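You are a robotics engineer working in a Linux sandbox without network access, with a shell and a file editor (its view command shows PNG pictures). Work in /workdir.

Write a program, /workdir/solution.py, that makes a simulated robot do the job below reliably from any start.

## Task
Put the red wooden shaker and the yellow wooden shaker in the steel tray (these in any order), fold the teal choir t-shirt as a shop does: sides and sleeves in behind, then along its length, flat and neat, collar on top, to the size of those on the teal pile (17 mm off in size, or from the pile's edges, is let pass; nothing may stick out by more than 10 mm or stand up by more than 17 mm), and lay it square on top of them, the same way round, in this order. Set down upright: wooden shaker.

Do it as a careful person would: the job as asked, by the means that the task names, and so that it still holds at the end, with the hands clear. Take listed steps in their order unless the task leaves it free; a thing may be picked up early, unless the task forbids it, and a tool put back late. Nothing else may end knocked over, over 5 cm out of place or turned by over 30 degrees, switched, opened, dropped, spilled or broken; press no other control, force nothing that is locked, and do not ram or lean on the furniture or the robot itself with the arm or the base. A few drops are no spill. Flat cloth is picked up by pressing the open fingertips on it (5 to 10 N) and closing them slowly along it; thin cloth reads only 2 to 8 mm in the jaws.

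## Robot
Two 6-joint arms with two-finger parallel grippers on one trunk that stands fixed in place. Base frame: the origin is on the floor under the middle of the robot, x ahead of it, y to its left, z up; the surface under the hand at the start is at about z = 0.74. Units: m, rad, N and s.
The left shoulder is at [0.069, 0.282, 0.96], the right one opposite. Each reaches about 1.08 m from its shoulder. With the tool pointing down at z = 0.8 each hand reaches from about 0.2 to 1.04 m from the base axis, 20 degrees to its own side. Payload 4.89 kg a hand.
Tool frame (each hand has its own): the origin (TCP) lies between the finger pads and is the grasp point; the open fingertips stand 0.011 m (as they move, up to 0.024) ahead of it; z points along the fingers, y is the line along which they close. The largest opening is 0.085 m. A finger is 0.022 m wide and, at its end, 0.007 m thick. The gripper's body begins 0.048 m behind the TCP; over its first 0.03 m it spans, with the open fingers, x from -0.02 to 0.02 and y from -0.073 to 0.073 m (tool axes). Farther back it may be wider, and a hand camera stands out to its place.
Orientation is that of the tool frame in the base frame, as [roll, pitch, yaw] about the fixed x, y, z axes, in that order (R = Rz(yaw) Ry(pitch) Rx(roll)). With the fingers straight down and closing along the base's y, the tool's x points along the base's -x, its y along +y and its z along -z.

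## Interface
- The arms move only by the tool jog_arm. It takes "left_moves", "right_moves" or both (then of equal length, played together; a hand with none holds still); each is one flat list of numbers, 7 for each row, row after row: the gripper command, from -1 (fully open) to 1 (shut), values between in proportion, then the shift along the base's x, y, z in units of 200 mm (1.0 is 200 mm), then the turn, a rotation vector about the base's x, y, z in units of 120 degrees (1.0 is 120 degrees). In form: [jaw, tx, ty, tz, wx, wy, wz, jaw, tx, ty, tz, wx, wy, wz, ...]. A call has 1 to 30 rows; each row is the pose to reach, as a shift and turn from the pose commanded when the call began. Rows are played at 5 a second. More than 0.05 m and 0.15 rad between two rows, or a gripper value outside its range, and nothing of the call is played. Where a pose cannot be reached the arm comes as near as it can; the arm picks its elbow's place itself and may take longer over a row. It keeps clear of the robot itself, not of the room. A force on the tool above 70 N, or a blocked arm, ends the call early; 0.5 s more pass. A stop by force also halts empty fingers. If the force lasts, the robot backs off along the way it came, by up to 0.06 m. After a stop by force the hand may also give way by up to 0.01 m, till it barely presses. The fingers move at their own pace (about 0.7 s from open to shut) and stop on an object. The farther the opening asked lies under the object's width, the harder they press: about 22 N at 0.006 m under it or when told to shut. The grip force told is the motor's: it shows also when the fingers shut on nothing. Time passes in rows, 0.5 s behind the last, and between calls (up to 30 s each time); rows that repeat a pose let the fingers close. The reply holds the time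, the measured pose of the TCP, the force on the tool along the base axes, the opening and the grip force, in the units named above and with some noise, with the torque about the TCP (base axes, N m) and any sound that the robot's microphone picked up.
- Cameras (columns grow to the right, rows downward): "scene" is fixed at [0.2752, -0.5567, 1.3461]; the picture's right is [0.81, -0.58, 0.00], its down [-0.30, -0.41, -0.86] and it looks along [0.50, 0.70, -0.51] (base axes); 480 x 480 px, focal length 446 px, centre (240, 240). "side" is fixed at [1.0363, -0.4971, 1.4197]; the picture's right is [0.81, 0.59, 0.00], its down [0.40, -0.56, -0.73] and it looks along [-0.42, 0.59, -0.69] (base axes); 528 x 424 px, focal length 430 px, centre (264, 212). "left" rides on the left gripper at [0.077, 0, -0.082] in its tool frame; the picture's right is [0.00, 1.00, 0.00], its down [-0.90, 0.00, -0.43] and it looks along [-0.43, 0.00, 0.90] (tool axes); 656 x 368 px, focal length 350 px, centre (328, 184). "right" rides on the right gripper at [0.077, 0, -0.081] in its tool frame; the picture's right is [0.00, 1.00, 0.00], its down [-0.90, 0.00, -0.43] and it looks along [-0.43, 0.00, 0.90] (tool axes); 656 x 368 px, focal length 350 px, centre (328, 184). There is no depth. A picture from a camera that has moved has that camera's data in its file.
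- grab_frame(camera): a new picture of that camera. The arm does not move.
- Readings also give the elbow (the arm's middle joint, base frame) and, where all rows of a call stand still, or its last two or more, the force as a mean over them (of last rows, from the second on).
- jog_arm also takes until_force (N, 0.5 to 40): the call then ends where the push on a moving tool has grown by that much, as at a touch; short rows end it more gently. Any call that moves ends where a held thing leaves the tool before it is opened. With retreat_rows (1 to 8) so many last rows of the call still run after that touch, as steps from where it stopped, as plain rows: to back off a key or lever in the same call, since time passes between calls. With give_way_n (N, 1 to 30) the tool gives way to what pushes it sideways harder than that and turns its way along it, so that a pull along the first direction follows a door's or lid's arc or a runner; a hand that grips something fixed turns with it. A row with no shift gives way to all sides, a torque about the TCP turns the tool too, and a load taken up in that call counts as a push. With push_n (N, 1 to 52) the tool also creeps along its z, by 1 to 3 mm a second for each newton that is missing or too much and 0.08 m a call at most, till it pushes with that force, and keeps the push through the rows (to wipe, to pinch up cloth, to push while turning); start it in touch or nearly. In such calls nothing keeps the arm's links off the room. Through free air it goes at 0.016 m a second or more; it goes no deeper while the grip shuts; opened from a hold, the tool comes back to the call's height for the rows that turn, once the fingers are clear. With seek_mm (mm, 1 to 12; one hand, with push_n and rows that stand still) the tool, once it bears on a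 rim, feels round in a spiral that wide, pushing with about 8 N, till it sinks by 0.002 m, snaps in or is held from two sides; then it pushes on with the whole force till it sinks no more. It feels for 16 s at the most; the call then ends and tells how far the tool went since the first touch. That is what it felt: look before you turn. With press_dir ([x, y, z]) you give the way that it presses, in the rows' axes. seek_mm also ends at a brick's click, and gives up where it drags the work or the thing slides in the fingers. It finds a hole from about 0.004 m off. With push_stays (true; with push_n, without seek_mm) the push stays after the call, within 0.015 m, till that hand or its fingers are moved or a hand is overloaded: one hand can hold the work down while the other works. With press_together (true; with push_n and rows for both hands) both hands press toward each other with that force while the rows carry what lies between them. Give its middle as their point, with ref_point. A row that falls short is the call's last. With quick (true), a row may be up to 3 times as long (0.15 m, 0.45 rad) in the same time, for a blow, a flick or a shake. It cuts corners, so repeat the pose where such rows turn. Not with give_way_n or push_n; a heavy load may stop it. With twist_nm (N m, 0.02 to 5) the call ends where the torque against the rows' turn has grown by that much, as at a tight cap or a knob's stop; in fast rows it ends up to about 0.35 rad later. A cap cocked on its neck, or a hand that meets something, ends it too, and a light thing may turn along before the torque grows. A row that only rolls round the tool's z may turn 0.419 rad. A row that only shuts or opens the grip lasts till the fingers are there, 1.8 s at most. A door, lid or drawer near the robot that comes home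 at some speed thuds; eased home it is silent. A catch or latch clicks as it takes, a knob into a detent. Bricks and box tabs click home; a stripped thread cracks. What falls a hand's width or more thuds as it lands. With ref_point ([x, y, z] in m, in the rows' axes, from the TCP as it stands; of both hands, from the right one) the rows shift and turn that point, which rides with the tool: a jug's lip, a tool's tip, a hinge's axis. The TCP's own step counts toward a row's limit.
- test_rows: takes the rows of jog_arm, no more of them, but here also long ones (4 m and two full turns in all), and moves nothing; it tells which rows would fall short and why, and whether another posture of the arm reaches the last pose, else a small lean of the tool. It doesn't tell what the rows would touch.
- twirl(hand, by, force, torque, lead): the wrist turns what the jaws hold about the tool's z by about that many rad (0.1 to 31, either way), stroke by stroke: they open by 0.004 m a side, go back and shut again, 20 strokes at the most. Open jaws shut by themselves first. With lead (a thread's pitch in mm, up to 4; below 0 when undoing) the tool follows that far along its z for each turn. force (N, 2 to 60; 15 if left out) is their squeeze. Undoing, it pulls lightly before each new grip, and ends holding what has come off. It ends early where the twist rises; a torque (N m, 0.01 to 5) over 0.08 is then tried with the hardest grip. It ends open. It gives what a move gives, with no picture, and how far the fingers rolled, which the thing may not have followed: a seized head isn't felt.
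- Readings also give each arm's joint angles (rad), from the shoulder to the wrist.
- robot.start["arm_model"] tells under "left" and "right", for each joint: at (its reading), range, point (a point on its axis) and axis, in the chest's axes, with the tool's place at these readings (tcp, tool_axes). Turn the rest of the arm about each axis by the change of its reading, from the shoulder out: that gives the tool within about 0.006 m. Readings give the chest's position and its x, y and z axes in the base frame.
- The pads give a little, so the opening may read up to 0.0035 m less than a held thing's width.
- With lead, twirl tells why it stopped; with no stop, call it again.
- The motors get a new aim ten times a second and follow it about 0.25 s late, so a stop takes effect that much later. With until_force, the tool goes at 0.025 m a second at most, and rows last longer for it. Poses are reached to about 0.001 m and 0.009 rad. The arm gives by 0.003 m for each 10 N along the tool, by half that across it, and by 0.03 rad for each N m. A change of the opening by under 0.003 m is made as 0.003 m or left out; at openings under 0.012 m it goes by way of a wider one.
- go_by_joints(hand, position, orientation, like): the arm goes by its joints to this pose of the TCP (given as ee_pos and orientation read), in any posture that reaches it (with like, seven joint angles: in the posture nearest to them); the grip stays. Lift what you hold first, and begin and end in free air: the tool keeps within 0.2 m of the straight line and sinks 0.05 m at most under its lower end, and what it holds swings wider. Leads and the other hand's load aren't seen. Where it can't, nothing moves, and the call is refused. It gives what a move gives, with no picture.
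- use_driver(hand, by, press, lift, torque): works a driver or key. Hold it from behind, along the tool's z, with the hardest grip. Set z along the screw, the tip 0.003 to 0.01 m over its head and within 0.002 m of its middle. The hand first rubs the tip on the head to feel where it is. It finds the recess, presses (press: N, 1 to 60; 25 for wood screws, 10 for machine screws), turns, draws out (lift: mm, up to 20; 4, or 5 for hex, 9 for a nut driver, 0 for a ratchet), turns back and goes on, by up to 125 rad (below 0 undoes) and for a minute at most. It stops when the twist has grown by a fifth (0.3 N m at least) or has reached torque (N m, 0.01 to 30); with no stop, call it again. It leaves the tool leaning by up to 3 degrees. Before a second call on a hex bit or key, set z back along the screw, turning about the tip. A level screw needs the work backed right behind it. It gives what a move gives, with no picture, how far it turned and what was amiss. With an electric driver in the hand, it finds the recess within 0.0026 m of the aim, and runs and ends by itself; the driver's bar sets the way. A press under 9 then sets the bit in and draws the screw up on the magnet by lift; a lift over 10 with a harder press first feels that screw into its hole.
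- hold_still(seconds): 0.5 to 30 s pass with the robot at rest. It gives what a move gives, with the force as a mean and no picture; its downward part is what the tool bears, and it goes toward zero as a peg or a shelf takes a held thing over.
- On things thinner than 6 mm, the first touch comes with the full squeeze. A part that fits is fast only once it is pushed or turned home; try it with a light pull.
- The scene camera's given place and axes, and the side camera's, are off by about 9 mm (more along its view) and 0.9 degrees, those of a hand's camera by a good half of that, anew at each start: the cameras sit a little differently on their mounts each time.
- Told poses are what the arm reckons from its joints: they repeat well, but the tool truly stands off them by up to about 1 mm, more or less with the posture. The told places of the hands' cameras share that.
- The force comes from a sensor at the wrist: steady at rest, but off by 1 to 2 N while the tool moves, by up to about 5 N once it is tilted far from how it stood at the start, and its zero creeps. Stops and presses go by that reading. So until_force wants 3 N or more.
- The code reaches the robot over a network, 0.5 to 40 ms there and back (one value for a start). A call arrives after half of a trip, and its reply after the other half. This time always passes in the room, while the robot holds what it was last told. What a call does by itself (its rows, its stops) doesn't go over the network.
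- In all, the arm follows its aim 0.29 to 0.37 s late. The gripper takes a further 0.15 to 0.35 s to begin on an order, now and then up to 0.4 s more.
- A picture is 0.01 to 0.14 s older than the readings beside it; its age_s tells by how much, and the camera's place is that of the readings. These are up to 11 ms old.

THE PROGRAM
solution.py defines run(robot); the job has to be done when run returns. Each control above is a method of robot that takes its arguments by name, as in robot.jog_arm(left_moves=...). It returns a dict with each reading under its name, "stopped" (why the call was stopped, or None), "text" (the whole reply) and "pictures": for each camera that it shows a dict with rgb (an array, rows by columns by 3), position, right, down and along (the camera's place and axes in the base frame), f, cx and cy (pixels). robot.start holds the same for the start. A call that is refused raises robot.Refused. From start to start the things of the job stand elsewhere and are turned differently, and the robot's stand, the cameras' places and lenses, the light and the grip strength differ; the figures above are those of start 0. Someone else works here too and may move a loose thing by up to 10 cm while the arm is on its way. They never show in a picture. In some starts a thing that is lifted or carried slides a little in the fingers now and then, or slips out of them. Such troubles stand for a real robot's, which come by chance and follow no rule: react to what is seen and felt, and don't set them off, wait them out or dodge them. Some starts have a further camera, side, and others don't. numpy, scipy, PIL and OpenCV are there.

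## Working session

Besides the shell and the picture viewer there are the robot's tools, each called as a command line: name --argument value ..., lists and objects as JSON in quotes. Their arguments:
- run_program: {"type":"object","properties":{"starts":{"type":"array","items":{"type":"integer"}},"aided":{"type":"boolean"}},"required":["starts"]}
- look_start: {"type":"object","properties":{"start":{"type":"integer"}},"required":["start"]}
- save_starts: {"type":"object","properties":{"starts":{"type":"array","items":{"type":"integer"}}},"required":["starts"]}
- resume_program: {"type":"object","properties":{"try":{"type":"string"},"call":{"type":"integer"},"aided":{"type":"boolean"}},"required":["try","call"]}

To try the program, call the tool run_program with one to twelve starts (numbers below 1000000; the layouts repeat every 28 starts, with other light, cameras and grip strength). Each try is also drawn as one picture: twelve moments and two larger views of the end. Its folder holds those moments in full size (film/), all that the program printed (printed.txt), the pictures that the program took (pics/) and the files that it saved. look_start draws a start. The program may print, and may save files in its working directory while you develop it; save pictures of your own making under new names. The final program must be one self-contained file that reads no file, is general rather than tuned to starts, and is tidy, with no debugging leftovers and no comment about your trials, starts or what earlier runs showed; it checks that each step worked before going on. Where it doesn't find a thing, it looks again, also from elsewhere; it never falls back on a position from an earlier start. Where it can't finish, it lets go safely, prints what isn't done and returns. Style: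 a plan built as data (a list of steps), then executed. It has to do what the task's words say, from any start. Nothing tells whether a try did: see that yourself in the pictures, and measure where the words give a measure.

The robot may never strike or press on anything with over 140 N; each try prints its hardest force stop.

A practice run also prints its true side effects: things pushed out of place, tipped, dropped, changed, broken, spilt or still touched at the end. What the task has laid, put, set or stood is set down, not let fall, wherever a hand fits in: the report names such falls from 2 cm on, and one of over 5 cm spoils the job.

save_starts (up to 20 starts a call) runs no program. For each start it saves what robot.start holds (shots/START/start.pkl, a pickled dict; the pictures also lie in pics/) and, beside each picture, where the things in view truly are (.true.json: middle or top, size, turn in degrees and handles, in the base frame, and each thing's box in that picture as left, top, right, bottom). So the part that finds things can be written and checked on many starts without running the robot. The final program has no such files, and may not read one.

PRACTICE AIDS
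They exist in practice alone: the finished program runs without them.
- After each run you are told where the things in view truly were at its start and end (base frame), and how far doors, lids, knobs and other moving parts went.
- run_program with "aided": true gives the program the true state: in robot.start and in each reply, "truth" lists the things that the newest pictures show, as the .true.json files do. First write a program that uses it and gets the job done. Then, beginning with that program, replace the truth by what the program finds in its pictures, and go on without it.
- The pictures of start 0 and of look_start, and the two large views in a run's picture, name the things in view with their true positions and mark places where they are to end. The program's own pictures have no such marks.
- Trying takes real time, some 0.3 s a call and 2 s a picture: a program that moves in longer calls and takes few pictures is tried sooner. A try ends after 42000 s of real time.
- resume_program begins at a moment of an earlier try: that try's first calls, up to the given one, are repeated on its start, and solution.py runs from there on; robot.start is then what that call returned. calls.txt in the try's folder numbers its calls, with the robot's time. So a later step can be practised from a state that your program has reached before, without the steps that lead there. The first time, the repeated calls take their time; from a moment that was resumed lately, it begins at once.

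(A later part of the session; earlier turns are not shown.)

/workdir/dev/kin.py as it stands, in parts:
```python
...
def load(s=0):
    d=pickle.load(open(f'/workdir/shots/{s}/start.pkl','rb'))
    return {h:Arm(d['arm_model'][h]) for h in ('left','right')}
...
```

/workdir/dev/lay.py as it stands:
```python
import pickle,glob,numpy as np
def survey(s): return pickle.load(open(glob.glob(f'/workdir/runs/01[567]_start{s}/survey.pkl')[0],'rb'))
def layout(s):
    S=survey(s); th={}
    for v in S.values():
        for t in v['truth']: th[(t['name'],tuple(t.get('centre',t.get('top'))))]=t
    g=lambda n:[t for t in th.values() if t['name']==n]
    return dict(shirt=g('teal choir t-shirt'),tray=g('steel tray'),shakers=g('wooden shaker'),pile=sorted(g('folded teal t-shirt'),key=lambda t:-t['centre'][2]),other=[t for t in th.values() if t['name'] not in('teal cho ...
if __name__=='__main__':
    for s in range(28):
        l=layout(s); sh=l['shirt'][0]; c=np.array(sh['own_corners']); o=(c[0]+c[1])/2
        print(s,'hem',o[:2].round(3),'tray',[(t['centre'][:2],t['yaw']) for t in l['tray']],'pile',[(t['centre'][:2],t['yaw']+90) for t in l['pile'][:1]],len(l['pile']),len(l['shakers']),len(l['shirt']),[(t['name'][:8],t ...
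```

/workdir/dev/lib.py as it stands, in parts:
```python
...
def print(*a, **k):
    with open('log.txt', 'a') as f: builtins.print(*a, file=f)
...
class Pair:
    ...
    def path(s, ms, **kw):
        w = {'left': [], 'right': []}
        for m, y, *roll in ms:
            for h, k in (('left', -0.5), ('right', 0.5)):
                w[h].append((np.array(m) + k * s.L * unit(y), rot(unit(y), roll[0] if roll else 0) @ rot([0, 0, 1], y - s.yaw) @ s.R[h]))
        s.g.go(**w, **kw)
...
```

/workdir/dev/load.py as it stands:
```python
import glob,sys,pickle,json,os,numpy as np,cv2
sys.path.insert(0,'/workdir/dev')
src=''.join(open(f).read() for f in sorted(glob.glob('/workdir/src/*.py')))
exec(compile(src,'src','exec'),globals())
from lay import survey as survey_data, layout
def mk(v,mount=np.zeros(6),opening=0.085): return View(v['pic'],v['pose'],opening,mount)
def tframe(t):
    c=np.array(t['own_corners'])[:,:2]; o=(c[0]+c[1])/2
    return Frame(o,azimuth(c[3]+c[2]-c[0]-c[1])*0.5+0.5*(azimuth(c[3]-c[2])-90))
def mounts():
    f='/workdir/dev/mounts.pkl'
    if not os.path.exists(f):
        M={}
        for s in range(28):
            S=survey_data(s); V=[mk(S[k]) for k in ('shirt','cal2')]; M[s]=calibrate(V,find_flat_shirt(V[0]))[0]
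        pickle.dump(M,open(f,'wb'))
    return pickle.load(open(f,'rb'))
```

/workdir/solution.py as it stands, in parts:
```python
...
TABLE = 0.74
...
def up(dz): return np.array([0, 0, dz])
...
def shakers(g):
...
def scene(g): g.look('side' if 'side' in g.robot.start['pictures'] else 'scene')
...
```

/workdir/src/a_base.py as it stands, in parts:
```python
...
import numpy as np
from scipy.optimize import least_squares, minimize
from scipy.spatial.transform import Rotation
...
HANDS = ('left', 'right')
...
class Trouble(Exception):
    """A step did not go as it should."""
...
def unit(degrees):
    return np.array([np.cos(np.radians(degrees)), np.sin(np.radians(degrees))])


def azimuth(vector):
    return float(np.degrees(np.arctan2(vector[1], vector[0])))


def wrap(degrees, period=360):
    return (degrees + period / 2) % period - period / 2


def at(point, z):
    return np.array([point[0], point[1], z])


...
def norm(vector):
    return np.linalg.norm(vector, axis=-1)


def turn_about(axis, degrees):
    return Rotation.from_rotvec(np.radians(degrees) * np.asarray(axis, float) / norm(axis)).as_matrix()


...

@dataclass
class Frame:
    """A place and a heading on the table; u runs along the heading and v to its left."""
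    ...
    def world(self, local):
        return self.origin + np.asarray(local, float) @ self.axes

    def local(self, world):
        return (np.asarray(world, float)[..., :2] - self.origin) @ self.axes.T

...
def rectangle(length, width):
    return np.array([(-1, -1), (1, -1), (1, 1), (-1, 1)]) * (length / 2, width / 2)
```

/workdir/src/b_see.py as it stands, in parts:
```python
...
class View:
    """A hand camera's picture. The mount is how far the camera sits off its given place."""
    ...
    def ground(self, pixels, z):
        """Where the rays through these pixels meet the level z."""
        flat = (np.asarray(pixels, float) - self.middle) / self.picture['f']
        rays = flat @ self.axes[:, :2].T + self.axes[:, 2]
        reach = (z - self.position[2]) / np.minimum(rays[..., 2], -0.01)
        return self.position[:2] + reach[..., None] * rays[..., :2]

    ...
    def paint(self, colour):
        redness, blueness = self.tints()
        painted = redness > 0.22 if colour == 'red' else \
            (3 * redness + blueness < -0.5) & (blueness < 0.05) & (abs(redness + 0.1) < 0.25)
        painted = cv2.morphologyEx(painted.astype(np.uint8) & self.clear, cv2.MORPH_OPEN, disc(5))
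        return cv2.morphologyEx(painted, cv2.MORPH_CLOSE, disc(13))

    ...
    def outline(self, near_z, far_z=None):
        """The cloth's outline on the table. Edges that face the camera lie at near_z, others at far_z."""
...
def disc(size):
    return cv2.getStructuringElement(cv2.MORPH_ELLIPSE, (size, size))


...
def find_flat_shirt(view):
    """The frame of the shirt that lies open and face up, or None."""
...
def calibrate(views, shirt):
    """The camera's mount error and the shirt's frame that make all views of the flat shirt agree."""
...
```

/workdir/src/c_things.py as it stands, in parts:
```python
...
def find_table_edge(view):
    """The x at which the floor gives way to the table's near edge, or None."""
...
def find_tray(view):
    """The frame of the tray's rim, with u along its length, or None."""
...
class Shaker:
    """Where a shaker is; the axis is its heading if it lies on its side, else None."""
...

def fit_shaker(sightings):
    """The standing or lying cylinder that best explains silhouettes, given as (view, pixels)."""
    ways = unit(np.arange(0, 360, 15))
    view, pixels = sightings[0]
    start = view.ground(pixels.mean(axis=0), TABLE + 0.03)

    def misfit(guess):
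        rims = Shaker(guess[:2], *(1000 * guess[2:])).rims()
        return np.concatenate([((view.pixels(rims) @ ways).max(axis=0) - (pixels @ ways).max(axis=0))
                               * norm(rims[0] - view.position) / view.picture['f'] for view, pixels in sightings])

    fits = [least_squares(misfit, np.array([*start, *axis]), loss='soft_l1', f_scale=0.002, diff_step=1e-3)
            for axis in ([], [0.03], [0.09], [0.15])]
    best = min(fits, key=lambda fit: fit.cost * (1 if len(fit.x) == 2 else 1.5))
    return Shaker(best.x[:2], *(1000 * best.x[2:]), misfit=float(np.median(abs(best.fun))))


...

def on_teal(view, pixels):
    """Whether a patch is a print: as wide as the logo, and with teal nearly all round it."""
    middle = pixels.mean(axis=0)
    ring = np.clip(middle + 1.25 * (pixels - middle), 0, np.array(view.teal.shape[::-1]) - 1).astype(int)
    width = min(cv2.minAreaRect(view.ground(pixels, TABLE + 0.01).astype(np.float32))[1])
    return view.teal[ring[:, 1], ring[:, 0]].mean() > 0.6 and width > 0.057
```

View /workdir/dev/m.png

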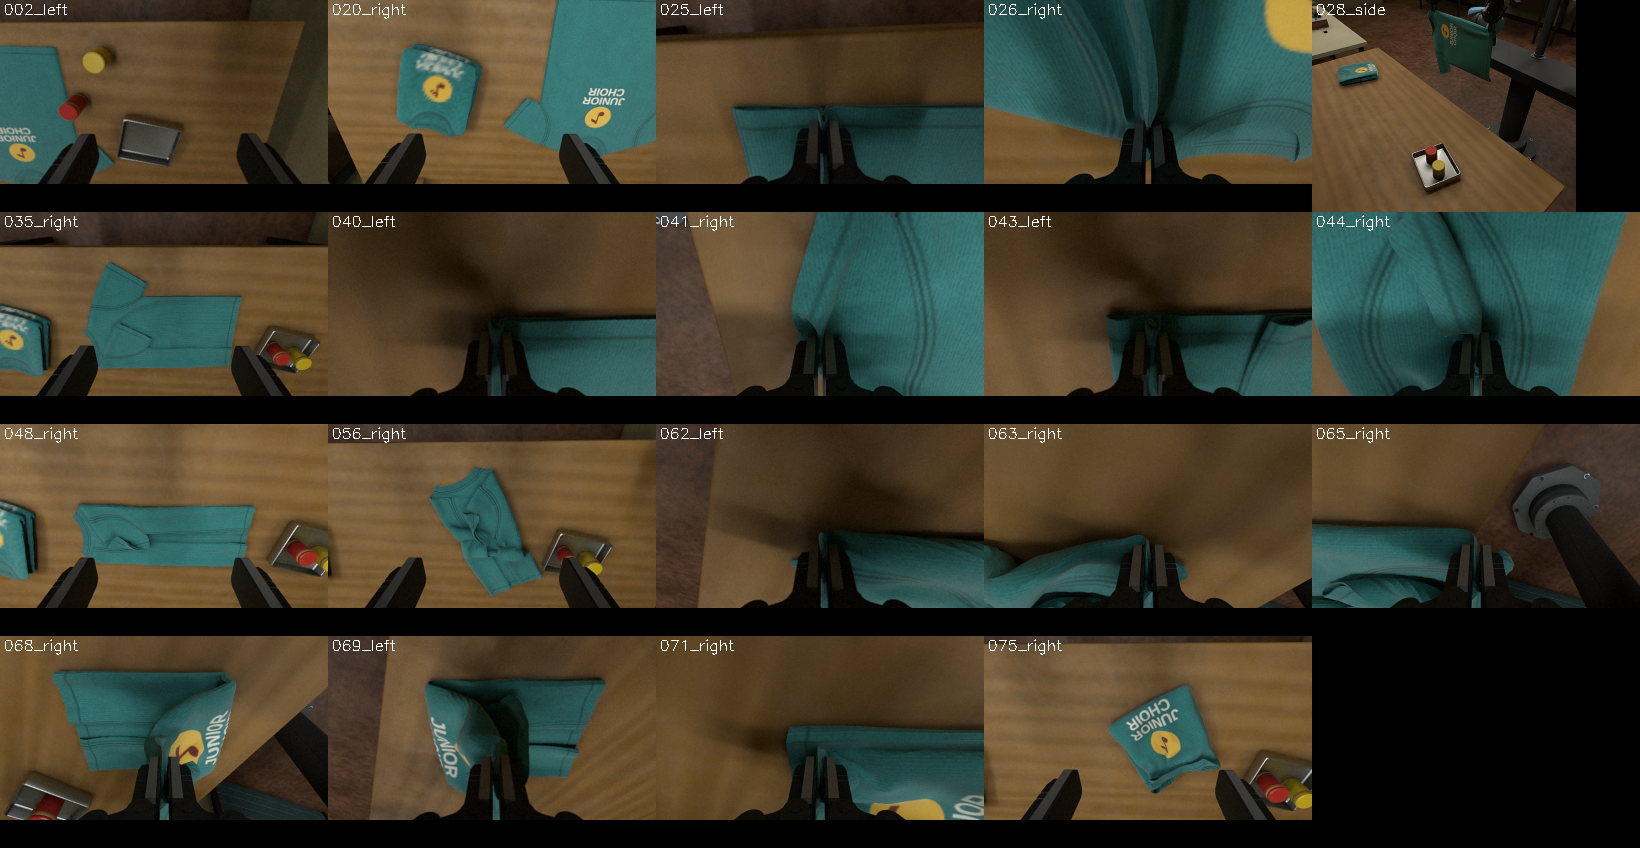

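```bash
cd /workdir; python - <<'E'
import pickle,numpy as np,sys
sys.path.insert(0,'dev')
from lay import layout
P=[]
for s in range(40):
    d=pickle.load(open(f'shots/{s}/start.pkl','rb'))
    P.append([*d['chest position'],*d['arm_model']['left']['point'][0],*d['arm_model']['right']['point'][0],*d['left_ee_pos'],*d['right_ee_pos'],d['left_orientation'][2]%6.283,d['right_orientation'][2]%6.283])
P=np.array(P); print(P.min(0).round(3)); print(P.max(0).round(3)); print(d.keys()); print(d['arm_model']['left']['range'])
for s in range(28):
    l=layout(s); t=np.array(l['tray'][0]['centre'][:2]); c=np.array(l['shirt'][0]['own_corners']); 
    print(s,[(np.round(k['centre'][0],2),np.round(k['centre'][1]-t[1],2)) for k in l['shakers']], 'shirt left edge', round(c[:2,1].max()-t[1],2))
print(l['shakers'][0]); print(l['shirt'][0]); print(l['pile'][0])
E
grep -l -i "slip\|left the" runs/019*/calls.txt runs/019*/log.txt | head; grep -h "STOP" runs/019*/log.txt | cut -c1-300 | head -20; head -20 runs/019_start6/calls.txt | cut -c1-200
```

```text
[-0.    -0.     0.96   0.06   0.42   0.     0.06  -0.42   0.     0.489
  0.11   0.982  0.495 -0.389  0.979  3.136  3.14 ]
[ 0.     0.     0.96   0.06   0.42   0.     0.06  -0.42   0.     0.72
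  0.378  1.086  0.711 -0.112  1.083  3.143  3.143]
dict_keys(['stopped', 'text', 'clock', 'left_ee_pos', 'left_orientation', 'left_contact_force', 'left_ft_torque', 'left_width', 'left_grasp_force', 'left_joint angles', 'left_elbow', 'right_ee_pos', 'right_orientation', 'right_contact_force', 'right_ft_torque', 'right_width', 'right_grasp_force', 'right_joint angles', 'right_elbow', 'chest position', 'chest axes', 'pictures', 'arm_model'])
[[-2.96706, 2.96706], [-1.65806, 1.95477], [0.0, 0.0], [0.03491, 2.86234], [-1.15192, 4.76475], [-2.96706, 2.96706], [-3.05433, 3.05433]]
0 [(np.float64(0.66), np.float64(-0.07)), (np.float64(0.67), np.float64(0.1))] shirt left edge -0.19
1 [(np.float64(0.69), np.float64(-0.06)), (np.float64(0.7), np.float64(0.03))] shirt left edge -0.21
2 [(np.float64(0.77), np.float64(-0.17)), (np.float64(0.66), np.float64(-0.09))] shirt left edge -0.19
3 [(np.float64(0.71), np.float64(-0.01)), (np.float64(0.78), np.float64(0.12))] shirt left edge -0.18
4 [(np.float64(0.71), np.float64(-0.1)), (np.float64(0.72), np.float64(0.07))] shirt left edge -0.22
5 [(np.float64(0.67), np.float64(-0.12)), (np.float64(0.66), np.float64(0.09))] shirt left edge -0.15
6 [(np.float64(0.73), np.float64(-0.15)), (np.float64(0.7), np.float64(0.0))] shirt left edge -0.2
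7 [(np.float64(0.7), np.float64(-0.03)), (np.float64(0.7), np.float64(0.07))] shirt left edge -0.18
8 [(np.float64(0.69), np.float64(-0.08)), (np.float64(0.71), np.float64(0.12))] shirt left edge -0.15
9 [(np.float64(0.69), np.float64(-0.08)), (np.float64(0.71), np.float64(0.11))] shirt left edge -0.15
10 [(np.float64(0.81), np.float64(-0.13)), (np.float64(0.66), np.float64(0.1))] shirt left edge -0.16
11 [(np.float64(0.69), np.float64(-0.02)), (np.float64(0.69), np.float64(0.1))] shirt left edge -0.17
12 [(np.float64(0.64), np.float64(-0.18)), (np.float64(0.74), np.float64(-0.02))] shirt left edge -0.23
13 [(np.float64(0.7), np.float64(-0.05)), (np.float64(0.67), np.float64(0.08))] shirt left edge -0.14
14 [(np.float64(0.73), np.float64(-0.15)), (np.float64(0.65), np.float64(-0.01))] shirt left edge -0.23
15 [(np.float64(0.8), np.float64(-0.13)), (np.float64(0.65), np.float64(-0.04))] shirt left edge -0.26
16 [(np.float64(0.66), np.float64(-0.11)), (np.float64(0.68), np.float64(0.02))] shirt left edge -0.23
17 [(np.float64(0.72), np.float64(-0.12)), (np.float64(0.67), np.float64(-0.01))] shirt left edge -0.22
18 [(np.float64(0.64), np.float64(-0.08)), (np.float64(0.64), np.float64(0.02))] shirt left edge -0.21
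19 [(np.float64(0.72), np.float64(-0.1)), (np.float64(0.68), np.float64(0.04))] shirt left edge -0.24
20 [(np.float64(0.68), np.float64(-0.08)), (np.float64(0.75), np.float64(0.02))] shirt left edge -0.14
21 [(np.float64(0.74), np.float64(-0.14)), (np.float64(0.66), np.float64(0.01))] shirt left edge -0.22
22 [(np.float64(0.78), np.float64(-0.17)), (np.float64(0.7), np.float64(-0.1))] shirt left edge -0.23
23 [(np.float64(0.64), np.float64(-0.08)), (np.float64(0.72), np.float64(-0.12))] shirt left edge -0.24
24 [(np.float64(0.71), np.float64(-0.11)), (np.float64(0.7), np.float64(0.02))] shirt left edge -0.21
25 [(np.float64(0.78), np.float64(-0.16)), (np.float64(0.7), np.float64(-0.1))] shirt left edge -0.22
26 [(np.float64(0.73), np.float64(-0.15)), (np.float64(0.68), np.float64(-0.04))] shirt left edge -0.21
27 [(np.float64(0.66), np.float64(-0.14)), (np.float64(0.73), np.float64(-0.11))] shirt left edge -0.24
{'name': 'wooden shaker', 'centre': [0.661, -0.055, 0.77], 'size': [0.042, 0.042, 0.06], 'yaw': -77.0, 'tilt': 0, 'foot_top_z': [0.74, 0.8]}
{'name': 'teal choir t-shirt', 'centre': [0.841, -0.316, 0.742], 'corners': [[0.618, -0.493, 0.742], [0.967, -0.563, 0.743], [0.944, -0.059, 0.743], [0.602, -0.161, 0.742]], 'top_z': 0.748, 'own_corners': [[0.602, -0.161, 0.742], [0.618, -0.493, 0.742], [0.967, -0.563, 0.743], [0.944, -0.059, 0.743]], 'lies_open': 1.0, 'neck': [1.044, -0.307, 0.742]}
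{'name': 'folded teal t-shirt', 'centre': [0.868, -0.742, 0.771], 'size': [0.189, 0.229, 0.021], 'yaw': -63.0, 'tilt': 0, 'foot_top_z': [0.761, 0.782]}
runs/019_start0/log.txt
runs/019_start13/log.txt
runs/019_start14/log.txt
runs/019_start19/log.txt
runs/019_start6/log.txt
STOP stopped in row 7 (left hand): the force on the tool passed its limit at 150 N (the readings are from after the stop); the commanded pose is now the measured one
STOP stopped in row 8 (left hand): the held thing left the tool; the commanded pose is now the measured one
STOP stopped in row 7 (left hand): the held thing left the tool; the commanded pose is now the measured one
STOP stopped in row 4 (right hand): the held thing left the tool; the commanded pose is now the measured one
STOP stopped in row 4 (right hand): the held thing left the tool; the commanded pose is now the measured one
STOP stopped in row 5 (left hand): the held thing left the tool; the commanded pose is now the measured one
1 1.3 s jog_arm
2 1.3 s grab_frame
3 3.5 s jog_arm
4 5.7 s jog_arm
5 7.2 s jog_arm
6 10.2 s jog_arm
7 11.6 s jog_arm
8 12.7 s jog_arm
9 14.6 s jog_arm
10 16.8 s jog_arm
11 19.1 s jog_arm
12 20.1 s jog_arm
13 21.3 s jog_arm
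14 22.5 s jog_arm
15 24.1 s jog_arm
16 24.1 s grab_frame
17 27.6 s jog_arm
18 28.8 s jog_arm
19 31.8 s jog_arm
20 34.0 s jog_arm
```

```bash
cd /workdir; for s in 0 6 13 14 19; do echo == $s; grep -B2 -A2 "STOP" runs/019_start$s/log.txt | cut -c1-210; done
```

```text
== 0
/workdir/runs/019_start0
{'bite': 0.011, 'open': 0.028, 'sweep': 0}
STOP stopped in row 7 (left hand): the force on the tool passed its limit at 150 N (the readings are from after the stop); the commanded pose is now the measured one
STOP stopped in row 8 (left hand): the held thing left the tool; the commanded pose is now the measured one
SHORT left ['clock: 19.2', "left joints allow a turn about the tool's z of: [3.142, -2.793]", 'stops so far: 1, the hardest at 150 N']
== 6
/workdir/runs/019_start6
{'bite': 0.018, 'open': 0.036, 'sweep': 0}
STOP stopped in row 5 (left hand): the held thing left the tool; the commanded pose is now the measured one
W {'xe': 0.59, 'tray': {'name': 'steel tray', 'centre': [0.865, 0.194, 0.755], 'size': [0.15, 0.13, 0.03], 'yaw': -76.0, 'tilt': 0, 'foot_top_z': [0.74, 0.77]}, 'pile': {'name': 'folded teal t-shirt', 'centre':
[18] pressed t=28.8 real=87 l: [0.6202, 0.2801, 0.9737] w=0.0364 F=[0.4, -0.2, -0.3] r: [0.6464, -0.0784, 0.7651] w=0.0367 F=[-1.5, -0.9, 5.3] stopped= None
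== 13
/workdir/runs/019_start13
{'bite': 0.011, 'open': 0.028, 'sweep': 1}
STOP stopped in row 7 (left hand): the held thing left the tool; the commanded pose is now the measured one
W {'xe': 0.59, 'tray': {'name': 'steel tray', 'centre': [0.832, 0.058, 0.755], 'size': [0.15, 0.13, 0.03], 'yaw': -87.0, 'tilt': 0, 'foot_top_z': [0.74, 0.77]}, 'pile': {'name': 'folded teal t-shirt', 'centre':
[18] pressed t=27.8 real=86 l: [0.62, 0.2042, 0.9739] w=0.0353 F=[0.5, -0.1, 0.0] r: [0.6264, -0.1557, 0.7653] w=0.0356 F=[-0.4, -0.5, 4.3] stopped= None
== 14
[43] pressed t=84.7 real=1470 l: [0.7415, -0.0068, 0.7682] w=0.0357 F=[-1.6, 0.0, 1.1] r: [0.9053, -0.0107, 0.7683] w=0.0345 F=[0.4, 2.0, 1.6] stopped= None
[44] pinched t=92.9 real=1684 l: [0.7419, -0.0074, 0.7681] w=0.0021 F=[-4.1, -0.5, 7.7] r: [0.9052, -0.0107, 0.7684] w=0.006 F=[0.5, 0.1, 6.7] stopped= None
STOP stopped in row 4 (right hand): the held thing left the tool; the commanded pose is now the measured one
[47] drawn t=94.3 real=1719 l: [0.7419, 0.008, 0.8342] w=0.0021 F=[-1.8, -0.7, -1.5] r: [0.9044, 0.0029, 0.8369] w=0.0 F=[1.2, 1.1, -0.5] stopped= stopped in row 4 (right hand): the held thing left the tool; th
   shirt ([[0.85, -0.384, 0.748], [0.786, -0.386, 0.755], [0.848, -0.048, 0.756], [0.752, -0.046, 0.766]], [0.814, 0.041, 0.762], 0.819)
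== 19
[43] pressed t=84.5 real=1504 l: [0.7532, 0.055, 0.7694] w=0.0334 F=[0.1, 1.4, 1.1] r: [0.9128, 0.0475, 0.7684] w=0.0338 F=[-0.8, 0.0, 0.7] stopped= None
[44] pinched t=92.7 real=1709 l: [0.7534, 0.0539, 0.7692] w=0.003 F=[-0.7, -0.8, 7.1] r: [0.9132, 0.0476, 0.768] w=0.0 F=[-1.7, -0.1, 7.2] stopped= None
STOP stopped in row 4 (right hand): the held thing left the tool; the commanded pose is now the measured one
[47] drawn t=94.2 real=1747 l: [0.7542, 0.0703, 0.8343] w=0.003 F=[0.1, -0.5, -2.3] r: [0.9129, 0.0608, 0.8347] w=0.0 F=[-1.4, 0.1, -0.4] stopped= stopped in row 4 (right hand): the held thing left the tool; th
   shirt ([[0.852, -0.327, 0.748], [0.784, -0.322, 0.759], [0.878, 0.014, 0.757], [0.766, 0.011, 0.774]], [0.83, 0.099, 0.769], 0.819)
```

```bash
cd /workdir; cat > src/d_arms.py <<'E'


# ---------------------------------------------------------------- arms

TIPS_AHEAD = 0.024
WIDE_OPEN, SHUT = 0.085, 0.0
ARM_BASES = {'left': np.array([0.06, 0.42, 0.96]), 'right': np.array([0.06, -0.42, 0.96])}
LONGEST_STRETCH = 0.803
UPRIGHT = np.zeros(2)
DOWN = [0, 0, -1]


@dataclass
class Aim:
    """A goal for a hand; what is left out stays as it is.

    The tip is where the shut fingers end. The lean is in degrees and points the way that the fingers do.
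    """
    tip: np.ndarray = None
    yaw: float = None
    lean: np.ndarray = None
    opening: float = None

    def after(self, state):
        parts = zip((self.tip, self.yaw, self.lean, self.opening), np.split(state, [3, 4, 6]))
        return np.hstack([old if new is None else new for new, old in parts]).astype(float)


def tool(yaw, lean):
    """The tool's axes: fingers down and turned by the yaw, then leaned."""
    leaned = Rotation.from_rotvec(np.radians([lean[1], -lean[0], 0])) * Rotation.from_rotvec([0, 0, np.radians(yaw)])
    return leaned.as_matrix() @ np.diag([-1.0, 1.0, -1.0])


def outward(hand, point):
    return azimuth(np.asarray(point)[:2] - ARM_BASES[hand][:2])


def stretch(hand, tip, yaw, lean):
    """How far the wrist is from the shoulder when the hand is there."""
    side, along = (1 if hand == 'right' else -1), tool(yaw, lean)[:, 2]
    wrist = tip - (TIPS_AHEAD + 0.242) * along - ARM_BASES[hand]
    swing = azimuth(wrist) - side * np.degrees(np.arcsin(min(1, 0.134 / norm(wrist[:2]))))
    across = at(unit(swing + 90), 0)
    link = np.cross(along, across)
    return norm(wrist - 0.1 * link / norm(link) - side * 0.134 * across)


def reaching(hand, state):
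    """The TCP's position and axes for a state, with the tool leaned outward as far as the arm needs."""
    tip, yaw, lean = state[:3], state[3], state[4:6]
    way = unit(outward(hand, tip))
    if stretch(hand, tip, yaw, lean) > LONGEST_STRETCH:
        if stretch(hand, tip, yaw, lean + 45 * way) > LONGEST_STRETCH:
            raise Trouble(f'the {hand} hand cannot reach {tip.round(2)}')
        lean = lean + way * brentq(lambda more: stretch(hand, tip, yaw, lean + more * way) - LONGEST_STRETCH, 0, 45)
    axes = tool(yaw, lean)
    return tip - TIPS_AHEAD * axes[:, 2], axes


def step_between(pose, other):
    return other[0] - pose[0], Rotation.from_matrix(other[1] @ pose[1].T).as_rotvec()


class Arms:
    """Moves the hands through aims, and takes pictures with their cameras."""

    def __init__(self, robot):
        self.robot = robot
        self.reading = robot.start
        self.openings = {hand: min(self.width(hand), WIDE_OPEN) for hand in HANDS}
        self.mounts = {hand: np.zeros(6) for hand in HANDS}

    def width(self, hand):
        return self.reading[f'{hand}_width']

    def pose(self, hand):
        return (np.array(self.reading[f'{hand}_ee_pos']),
                Rotation.from_euler('xyz', self.reading[f'{hand}_orientation']).as_matrix())

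    def tip(self, hand):
        position, axes = self.pose(hand)
        return position + TIPS_AHEAD * axes[:, 2]

    def state(self, hand):
        """The hand's tip, yaw, lean and opening, as one vector."""
        tip, axes = self.tip(hand), self.pose(hand)[1]
        lean = np.degrees(np.arccos(np.clip(-axes[2, 2], -1, 1))) * unit(azimuth(axes[:, 2]))
        yaw = azimuth((tool(0, lean) @ tool(0, UPRIGHT).T).T @ -axes[:, 0])
        return np.hstack([tip, outward(hand, tip) + wrap(yaw - outward(hand, tip)), lean, self.openings[hand]])

    def look(self, hand):
        picture = self.robot.grab_frame(camera=hand)['pictures'][hand]
        return View(picture, self.pose(hand), self.width(hand), self.mounts[hand])

    def move(self, ways, speed=0.24, **options):
        """Takes each hand through its aims, in step with the other. Tells whether a touch ended the move."""
        states = {hand: self.state(hand) for hand in ways}
        tracks = {hand: [] for hand in ways}
        for index in range(max(len(way) for way in ways.values())):
            goals = {hand: way[min(index, len(way) - 1)].after(states[hand]) for hand, way in ways.items()}
            for hand, rows in self._leg(states, goals, speed).items():
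                tracks[hand] += rows
            states = goals
        calls = np.array_split(np.arange(len(rows := next(iter(tracks.values())))), -(-len(rows) // 30))
        return any(self._play({hand: [track[i] for i in call] for hand, track in tracks.items()}, options)
                   for call in calls)

    def grip(self, **openings):
        self.move({hand: [Aim(opening=opening)] for hand, opening in openings.items()})

    def shift(self, hands, offset, **options):
        return self.move({hand: [Aim(self.tip(hand) + offset)] for hand in hands}, **options)

    @staticmethod
    def _leg(states, goals, speed):
        """The fewest rows that lead from the states to the goals within the speed and the rows' limits."""
        count = 1
        while True:
            shares = np.linspace(0, 1, count + 1)[:, None]
            path = {hand: states[hand] + shares * (goals[hand] - states[hand]) for hand in states}
            poses = {hand: [reaching(hand, state) for state in path[hand]] for hand in states}
            steps = [step_between(*pair) for line in poses.values() for pair in zip(line, line[1:])]
            excess = max(max(norm(shift) * 5 / speed, norm(turn) / 0.135) for shift, turn in steps)
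            if excess < 1.001:
                return {hand: list(zip(poses[hand], path[hand][:, 6]))[1:] for hand in states}
            count = max(count + 1, int(count * excess))

    def _play(self, tracks, options):
        moves = {}
        for hand, track in tracks.items():
            rows = [(1 - 2 * opening / WIDE_OPEN, *step_between(self.pose(hand), pose)) for pose, opening in track]
            moves[f'{hand}_moves'] = [float(value) for jaw, shift, turn in rows for value in
                                      (np.clip(jaw, -1, 1), *(shift / 0.2), *(turn / np.radians(120)))]
            self.openings[hand] = track[-1][1]
        try:
            self.reading = self.robot.jog_arm(**moves, **options)
        except self.robot.Refused as refusal:
            raise Trouble(f'a move was refused: {refusal}')
        stopped = self.reading['stopped']
        if stopped and 'until_force' in options and 'as was asked' in stopped:
            return True
        if stopped:
            raise Trouble(stopped)
        for hand, track in tracks.items():
            if norm(step_between(self.pose(hand), track[-1][0])[0][:2 if 'push_n' in options else 3]) > 0.012:
                raise Trouble(f'the {hand} hand fell short of its aim')
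        return False
E
python - <<'E'
s=open('/workdir/src/a_base.py').read()
a=s.index('def turn_about'); b=s.index('@dataclass\nclass Frame')
s=s[:a]+s[b:]
s=s.replace('from scipy.optimize import least_squares, minimize','from scipy.optimize import brentq, least_squares, minimize')
open('/workdir/src/a_base.py','w').write(s)
E
grep -n "turn_about\|tool(" src/b_see.py src/c_things.py; cat dev/survey.py; cat dev/t6.py | head -50
```

```text
def run(robot):
    g = Rig(robot); log = {}
    def look(cam, tag):
        p = g.look(cam); log[tag] = dict(pic=p, truth=g.last['truth'], pose=g.pose(cam))
    o, eu, ev = frame(g.truth()); L = o + 0.303 * eu; sy = L[1]
    g.go(right=([o[0] + 0.03, sy, 1.13], tool(0)), left=([0.64, sy + 0.40, 1.05], tool(0)), speed=0.24, turn=0.7)
    look('right', 'shirt'); look('left', 'tray')
    g.go(right=(at(L + [-0.1, -0.08, 0], 0.98), tool(60)), left=([0.66, sy + 0.55, 1.0], tool(-30)), speed=0.24, turn=0.7); look('right', 'cal1'); look('left', 'tray2')
    g.go(right=[(at(L + [-0.1, 0.0, 0], 0.97), tool(0)), (at(L + [-0.1, 0.04, 0], 0.96), tool(-80))], speed=0.24, turn=0.7); look('right', 'cal2')
    g.go(right=([0.80, sy - 0.2, 1.04], tool(0)), speed=0.24, turn=0.7); look('right', 'cal3')
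    g.go(right=([0.77, sy - 0.42, 1.02], tool(0)), speed=0.24, turn=0.7); look('right', 'pile')
    pickle.dump(log, open('survey.pkl', 'wb'))
from load import *
import time
M=mounts()
for s in range(28):
    S=survey_data(s); l=layout(s); out=[]
    for k in ('tray','tray2','shirt'):
        v=mk(S[k],M[s] if k=='shirt' else np.zeros(6)); t0=time.time()
        xe=find_table_edge(v); T=find_tray(v); t=l['tray'][0]; t1=time.time()
        o=f"{k}: xe={xe and round(xe,3)} T="+(f"{((T.origin-t['centre'][:2])*1000).round()} {wrap(T.heading-t['yaw'],180):.0f}" if T else 'None')
        for c in ('red','yellow'):
            p=sight_shaker(v,c)
            if p is None: o+=f' {c[0]}:None'; continue
            sh=fit_shaker([(v,p)]); e=min((sh.place-t['centre'][:2] for t in l['shakers']),key=norm)
            o+=f" {c[0]}:{(e*1000).round()}{'' if sh.axis is None else 'LYING'} {sh.misfit*1000:.1f}"
        out.append(o)
    print(s,' | '.join(out).replace('.]',']').replace('. ',' '),'%.1f %.1f'%(t1-t0,time.time()-t1))
```

```bash
cd /workdir; python - <<'E'
s=open('src/c_things.py').read()
a=s.index('def fit_shaker'); b=s.index('def on_teal')
s=s[:a]+'''def fit_shaker(view, pixels):
    """The standing or lying cylinder that best explains a silhouette, which blur has swollen a little."""
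    ways = unit(np.arange(0, 360, 15))
    extents = (pixels @ ways).max(axis=0) - 1.2
    start = view.ground(pixels.mean(axis=0), TABLE + 0.03)

    def misfit(guess):
        rims = Shaker(guess[:2], *(1000 * guess[2:])).rims()
        return ((view.pixels(rims) @ ways).max(axis=0) - extents) * norm(rims[0] - view.position) / view.picture['f']

    fits = [least_squares(misfit, np.array([*start, *axis]), loss='soft_l1', f_scale=0.002, diff_step=1e-3)
            for axis in ([], [0.03], [0.09], [0.15])]
    best = min(fits, key=lambda fit: fit.cost * (1 if len(fit.x) == 2 else 1.5))
    return Shaker(best.x[:2], *(1000 * best.x[2:]), misfit=float(np.median(abs(best.fun))))


def find_shaker(view, colour):
    """The shaker of that colour, or None. The shirts' yellow logos are passed over."""
    contours, _ = cv2.findContours(view.paint(colour), cv2.RETR_EXTERNAL, cv2.CHAIN_APPROX_SIMPLE)
    around_fingers = cv2.erode(view.clear, disc(5))
    fits = []
    for contour in contours:
        pixels = cv2.convexHull(contour)[:, 0]
        area = cv2.contourArea(view.ground(pixels, TABLE + 0.04).astype(np.float32))
        whole = around_fingers[pixels[:, 1], pixels[:, 0]].all()
        if whole and 0.0008 < area < 0.008 and not on_teal(view, pixels):
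            fits.append(fit_shaker(view, pixels.astype(float)))
    return min((fit for fit in fits if fit.misfit < 0.005), key=lambda fit: fit.misfit, default=None)


'''+s[b:]
open('src/c_things.py','w').write(s)
E
cat > src/e_look.py <<'E'


# ---------------------------------------------------------------- looking around

@dataclass
class Job:
    """The arms, and what is known of the scene."""
    arms: Arms
    table_edge: float = None
    shirt: Frame = None
    pile: Frame = None
    tray: Frame = None
    shakers: dict = None


def vantage(point, height, yaw=0.0):
    """An aim that puts the camera at that height over the table, with the point well inside its picture."""
    tip = np.asarray(point)[:2] - (0.45 * height - 0.077) * unit(yaw)
    return Aim(at(tip, TABLE + height - 0.106), yaw, UPRIGHT, WIDE_OPEN)


def vantages(point, height, yaw=0.0):
    """A vantage of the point, then further ones around it."""
    offsets = [(0, 0, 0), (0, -0.08, -25), (0, 0.08, 25), (-0.1, 0, 0), (0.08, 0, 0), (0, -0.18, 0), (0, 0.18, 0)]
    return [vantage(np.asarray(point)[:2] + (x, y), height, yaw + turn) for x, y, turn in offsets]


def search(arms, hand, aims, find, what):
    """Looks from one aim after the other till the thing is found."""
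    for aim in aims:
        try:
            arms.move({hand: [aim]})
            found = find(arms.look(hand))
        except Trouble:
            continue
        if found is not None:
            return found
    raise Trouble(f'{what} was not found')


def park(arms, hand):
    """Draws a hand up and back to its own side, out of the other's way."""
    side = 1 if hand == 'left' else -1
    arms.move({hand: [Aim(at(arms.tip(hand), max(arms.tip(hand)[2], 0.9))),
                      Aim(np.array([0.58, side * 0.55, 0.98]), 0, UPRIGHT)]})


def find_shirt(job, hand):
    """Finds the open shirt, and tunes the hand's camera on its outline."""
    arms, views = job.arms, []

    def sight(view):
        views.append(view)
        return find_flat_shirt(view)

    middle = job.shirt.world([0.15, 0]) if job.shirt else (0.76, -0.23)
    shirt = search(arms, hand, vantages(middle, 0.47 if hand == 'right' else 0.4), sight, 'the shirt')
    arms.move({hand: [vantage(shirt.world([0.2, -0.02]), 0.31, -80)]})
    arms.mounts[hand], job.shirt = calibrate([views[-1], arms.look(hand)], shirt)
    return views[-1]


def survey(job):
    arms = job.arms
    park(arms, 'left')
    job.table_edge = find_table_edge(find_shirt(job, 'right')) or search(
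        arms, 'right', vantages(job.shirt.origin, 0.35), find_table_edge, "the table's edge")
    park(arms, 'right')
    find_shirt(job, 'left')
E
cat > src/f_shakers.py <<'E'


# ---------------------------------------------------------------- the shakers

SHAKER_COLOURS = ('red', 'yellow')
SHAKER_TOP = TRAY_FLOOR + SHAKER_HEIGHT
TRAY_SLOTS = rectangle(0.05, 0.05)


def outside_of(tray, points):
    """How far points lie outside of the tray's rim; below zero within it."""
    beyond = abs(tray.local(points)) - (TRAY_LENGTH / 2, TRAY_WIDTH / 2)
    return np.where(beyond.max(axis=-1) > 0, norm(np.maximum(beyond, 0)), beyond.max(axis=-1))


def stands_in(tray, shaker):
    return shaker.axis is None and outside_of(tray, shaker.place) < -0.008


def look_closely(arms, colour, shaker):
    return search(arms, 'left', vantages(shaker.place, 0.24), lambda view: find_shaker(view, colour),
                  f'the {colour} shaker')


def count_shakers_in_tray(job):
    """Looks for the tray and for both shakers, and tells how many of them stand in it."""
    arms, found = job.arms, {}

    def gather(view):
        found['tray'] = found.get('tray') or find_tray(view)
        for colour in SHAKER_COLOURS:
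            found[colour] = found.get(colour) or find_shaker(view, colour)
        return found if all(found.values()) else None

    y = job.tray.origin[1] - 0.02 if job.tray else job.shirt.origin[1] + 0.35
    search(arms, 'left', vantages((job.table_edge + 0.17, y), 0.42), gather, 'the tray or a shaker')
    job.tray = found.pop('tray')
    job.shakers = {colour: shaker if shaker.axis is None else look_closely(arms, colour, shaker)
                   for colour, shaker in found.items()}
    return sum(stands_in(job.tray, shaker) for shaker in job.shakers.values())


def stance(hand, point, yaw, top=TABLE + 0.035):
    """The least lean along the yaw with which the hand reaches the point, from the table up to top."""
    for lean in range(0, 36):
        if all(stretch(hand, at(point, z), yaw, lean * unit(yaw)) <= LONGEST_STRETCH for z in (TABLE, top)):
            return lean
    return np.inf


def roomiest_yaw(job, shaker, other):
    """The yaw at which the open fingers have most room between the tray's wall and the other shaker."""
    ahead = outward('left', shaker.place)
    turns = range(0, 180, 15) if shaker.axis is None else (shaker.axis - ahead, shaker.axis - ahead + 90)

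    def merit(turn):
        fingers = shaker.place + np.outer([-0.045, 0.045], unit(ahead + turn + 90))
        room = min(*abs(outside_of(job.tray, fingers)), *(norm(fingers - other.place) - 0.04), 0.02)
        return room - (1e-5 * abs(turn) if shaker.axis is None else 0.008 * abs(np.sin(np.radians(ahead + turn - shaker.axis))))

    return ahead + max((wrap(turn, 180) for turn in turns), key=merit)


def take_shaker(arms, colour, shaker, yaw, lean):
    """Closes the left hand round a shaker after a last look from just above. Gives the tip's offset from it."""
    height = 0.038 if shaker.axis is None else SHAKER_RADIUS + 0.004
    offset = up(TABLE + height) + TIPS_AHEAD * tool(yaw, lean * unit(yaw))[:, 2]
    for _ in range(3):
        hover = at(shaker.place - 0.07 * np.tan(np.radians(max(lean, 0))) * unit(yaw), 0.08) + offset
        arms.move({'left': [Aim(hover, yaw, lean * unit(yaw), WIDE_OPEN)]})
        seen = find_shaker(arms.look('left'), colour)
        if seen is None or (seen.axis is None) != (shaker.axis is None):
            break
        shift, shaker.place = norm(seen.place - shaker.place), seen.place
        if shift < 0.012:
            arms.move({'left': [Aim(at(shaker.place, 0.07) + offset, opening=0.076)]})
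            if arms.move({'left': [Aim(at(shaker.place, 0) + offset)]}, until_force=6):
                raise Trouble(f'something is in the way of the grip on the {colour} shaker')
            arms.grip(left=SHUT)
            if arms.width('left') < SHAKER_RADIUS:
                break
            return offset
    raise Trouble(f'the {colour} shaker is not where it was')


def carry(arms, aim, other):
    """Carries what the left hand holds just clear of the rim, or of the other shaker if that is in the way."""
    start = arms.tip('left')
    in_the_way = norm(np.linspace(start, aim.tip, 30)[:, :2] - other.place).min() < 0.058
    rise = (SHAKER_TOP if in_the_way else TRAY_RIM) + 0.015 - TABLE
    z = min(start[2], aim.tip[2]) + rise
    arms.move({'left': [Aim(at(start, max(z, start[2]))), Aim(at(aim.tip, z), aim.yaw, aim.lean)]}, speed=0.12)


def set_down(arms, tip):
    """Lowers the left hand till what it holds touches. Tells whether that was at about the tip's height."""
    arms.move({'left': [Aim(tip - up(0.012))]}, until_force=4)
    return arms.tip('left')[2] < tip[2] + 0.018


def release_shaker(arms):
    arms.grip(left=arms.width('left') + 0.014)
    arms.move({'left': [Aim(arms.tip('left') + up(0.08))]}, speed=0.15)


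def move_shaker(job, colour, other, place, floor, new_yaw):
    """Takes a shaker to a place, on its feet if it stood and else on its side along the new yaw."""
    arms, shaker = job.arms, job.shakers[colour]
    yaw = roomiest_yaw(job, shaker, other)
    if shaker.axis is not None:
        new_yaw += wrap(yaw - shaker.axis, 180)
    lean = min(stance('left', place, new_yaw, top=0.85), 30)
    offset = take_shaker(arms, colour, shaker, yaw, lean)
    back = Aim(arms.tip('left'), yaw, lean * unit(yaw))
    there = Aim(at(place + norm(offset[:2]) * unit(new_yaw), offset[2] + floor - TABLE), new_yaw, lean * unit(new_yaw))
    for aim in (there, back):
        carry(arms, aim, other)
        if set_down(arms, aim.tip):
            break
    release_shaker(arms)


def stand_up(job, colour, other):
    """Lays a fallen shaker on a free spot, takes it there from a slant, and tips it onto its end."""
    arms, yaw = job.arms, 45
    spot = np.array([job.table_edge + 0.11, job.tray.origin[1] + 0.13])
    move_shaker(job, colour, other, spot, TABLE, yaw)
    shaker = look_closely(arms, colour, Shaker(spot))
    if shaker.axis is None:
        return
    yaw += wrap(shaker.axis - yaw, 180)
    take_shaker(arms, colour, shaker, yaw, -55)
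    end = at(shaker.place, TABLE + SHAKER_HEIGHT / 2) + TIPS_AHEAD * tool(yaw, 35 * unit(yaw))[:, 2]
    arms.move({'left': [Aim(arms.tip('left') + up(0.025)), Aim(end + up(0.02), yaw, 35 * unit(yaw))]}, speed=0.12)
    set_down(arms, end)
    release_shaker(arms)


def put_shaker_in_tray(job):
    """Deals with the next shaker: standing ones go first, and of those the one nearest to the tray."""
    tray = job.tray
    colour, other = sorted(job.shakers, key=lambda colour: (
        stands_in(tray, job.shakers[colour]), job.shakers[colour].axis is not None,
        norm(job.shakers[colour].place - tray.origin)))
    other = job.shakers[other]
    if job.shakers[colour].axis is not None:
        return stand_up(job, colour, other)
    slot = max(tray.world(TRAY_SLOTS), key=lambda slot: norm(slot - other.place))
    ahead = outward('left', slot)
    move_shaker(job, colour, other, slot, TRAY_FLOOR, ahead + wrap(tray.heading - ahead, 90))
E
cat > src/z_plan.py <<'E'


# ---------------------------------------------------------------- the plan

@dataclass
class Step:
    """An action, tried till the check holds. Without a check, it is done once it ends without trouble."""
    name: str
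    action: callable
    check: callable = None
    tries: int = 3


def let_go(arms):
    """Sets down whatever a hand still holds, opens both hands and lifts them clear."""
    for hand in HANDS:
        try:
            if arms.openings[hand] == SHUT and arms.width(hand) > 0.001:
                arms.move({hand: [Aim(at(arms.tip(hand), TABLE))]}, until_force=4)
            arms.grip(**{hand: max(arms.width(hand), 0.042) + 0.014 if arms.width(hand) < 0.07 else WIDE_OPEN})
            arms.move({hand: [Aim(at(arms.tip(hand), max(arms.tip(hand)[2], 0.9)))]}, speed=0.15)
        except Trouble as trouble:
            print(f'While letting go: {trouble}')


def carry_out(step, job):
    for tried in range(step.tries + 1):
        try:
            if step.check and step.check(job):
                return True
            if tried < step.tries:
                step.action(job)
                if not step.check:
                    return True
        except Trouble as trouble:
            print(f'{step.name}: {trouble}')
            let_go(job.arms)
    return False


PLAN = [
    Step('look the table over', survey),
    Step('put the shakers in the tray', put_shaker_in_tray, lambda job: count_shakers_in_tray(job) == 2, tries=10),
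]


def run(robot):
    job = Job(Arms(robot))
    for index, step in enumerate(PLAN):
        if not carry_out(step, job):
            print('Not done:', '; '.join(step.name for step in PLAN[index:]))
            return
    print('The job is done.')
E
cat > dev/dbg.py <<'E'


# ---- development logging
import builtins, time, os, sys, traceback
T0 = time.time(); CALLS = [0]; TRUTH = [[]]; LAST = {}
def log(*a):
    with open('log.txt', 'a') as f: builtins.print(*a, file=f)
def print(*a):
    log('PRINT', *a); builtins.print(*[str(x)[:150] for x in a])
def truth(name='teal choir t-shirt'):
    return [t for t in TRUTH[0] if t['name'] == name]
def caller():
    names = [f.name for f in traceback.extract_stack()[:-2] if f.name not in ('move', '<genexpr>', '<lambda>', 'grip', 'shift', '_play', 'carry_out', 'run', '<module>')]
    return '/'.join(names[-2:])
_p = Arms._play
def _play(self, tracks, options):
    try:
        return _p(self, tracks, options)
    finally:
        CALLS[0] += 1; r = self.reading
        log(f"[{CALLS[0]}] {caller()} t={r['clock']:.1f} real={time.time()-T0:.0f}", *[f"{h[0]}: {self.state(h)[:3].round(3)} y={self.state(h)[3]:.0f} l={norm(self.state(h)[4:6]):.0f} w={r[h+'_width']} F={r[h+'_contact_force']}" for h in tracks], (r['stopped'] or '')[:90],
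            *[l for l in r['text'].split('\n') if 'reach' in l or 'meet' in l or 'sound' in l or 'heard' in l])
Arms._play = _play
def _look(self, hand):
    r = self.robot.grab_frame(camera=hand); CALLS[0] += 1
    TRUTH[0] = r.get('truth') or []
    log(f"[{CALLS[0]}] LOOK {hand} {caller()}")
    for t in TRUTH[0]:
        if t['name'] == 'teal choir t-shirt': d = (t['own_corners'], t['neck'], t['top_z'])
        elif t['name'] in ('wooden shaker', 'steel tray', 'folded teal t-shirt'): d = (t['centre'], t['yaw'], t['tilt'])
        else: continue
        if d not in LAST.setdefault(t['name'], []): log('     T', t['name'][:12], *d); LAST[t['name']].append(d)
    with open('views.txt', 'a') as f: builtins.print(__import__('json').dumps(dict(n=CALLS[0], hand=hand, by=caller(), pose=[x.tolist() for x in self.pose(hand)], w=self.width(hand), mount=self.mounts[hand].tolist(), truth=TRUTH[0])), file=f)
    return View(r['pictures'][hand], self.pose(hand), self.width(hand), self.mounts[hand])
Arms.look = _look
def traced(name):
    f = globals()[name]
    def g(*a, **k):
        r = f(*a, **k); log('     ', name, [x for x in a if isinstance(x, str)], '->', str(r).replace('\n', ' ')[:200]); return r
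    globals()[name] = g
np.set_printoptions(precision=4, suppress=True)
for n in ('find_tray', 'find_shaker', 'find_table_edge', 'find_flat_shirt', 'calibrate'): traced(n)
E
cat src/*.py dev/dbg.py > solution.py; python - <<'E'
exec(open('/workdir/solution.py').read())
print(stance('left',np.array([.97,.13]),-20,0.85))
E
rm -f log.txt
```

```text
12
```

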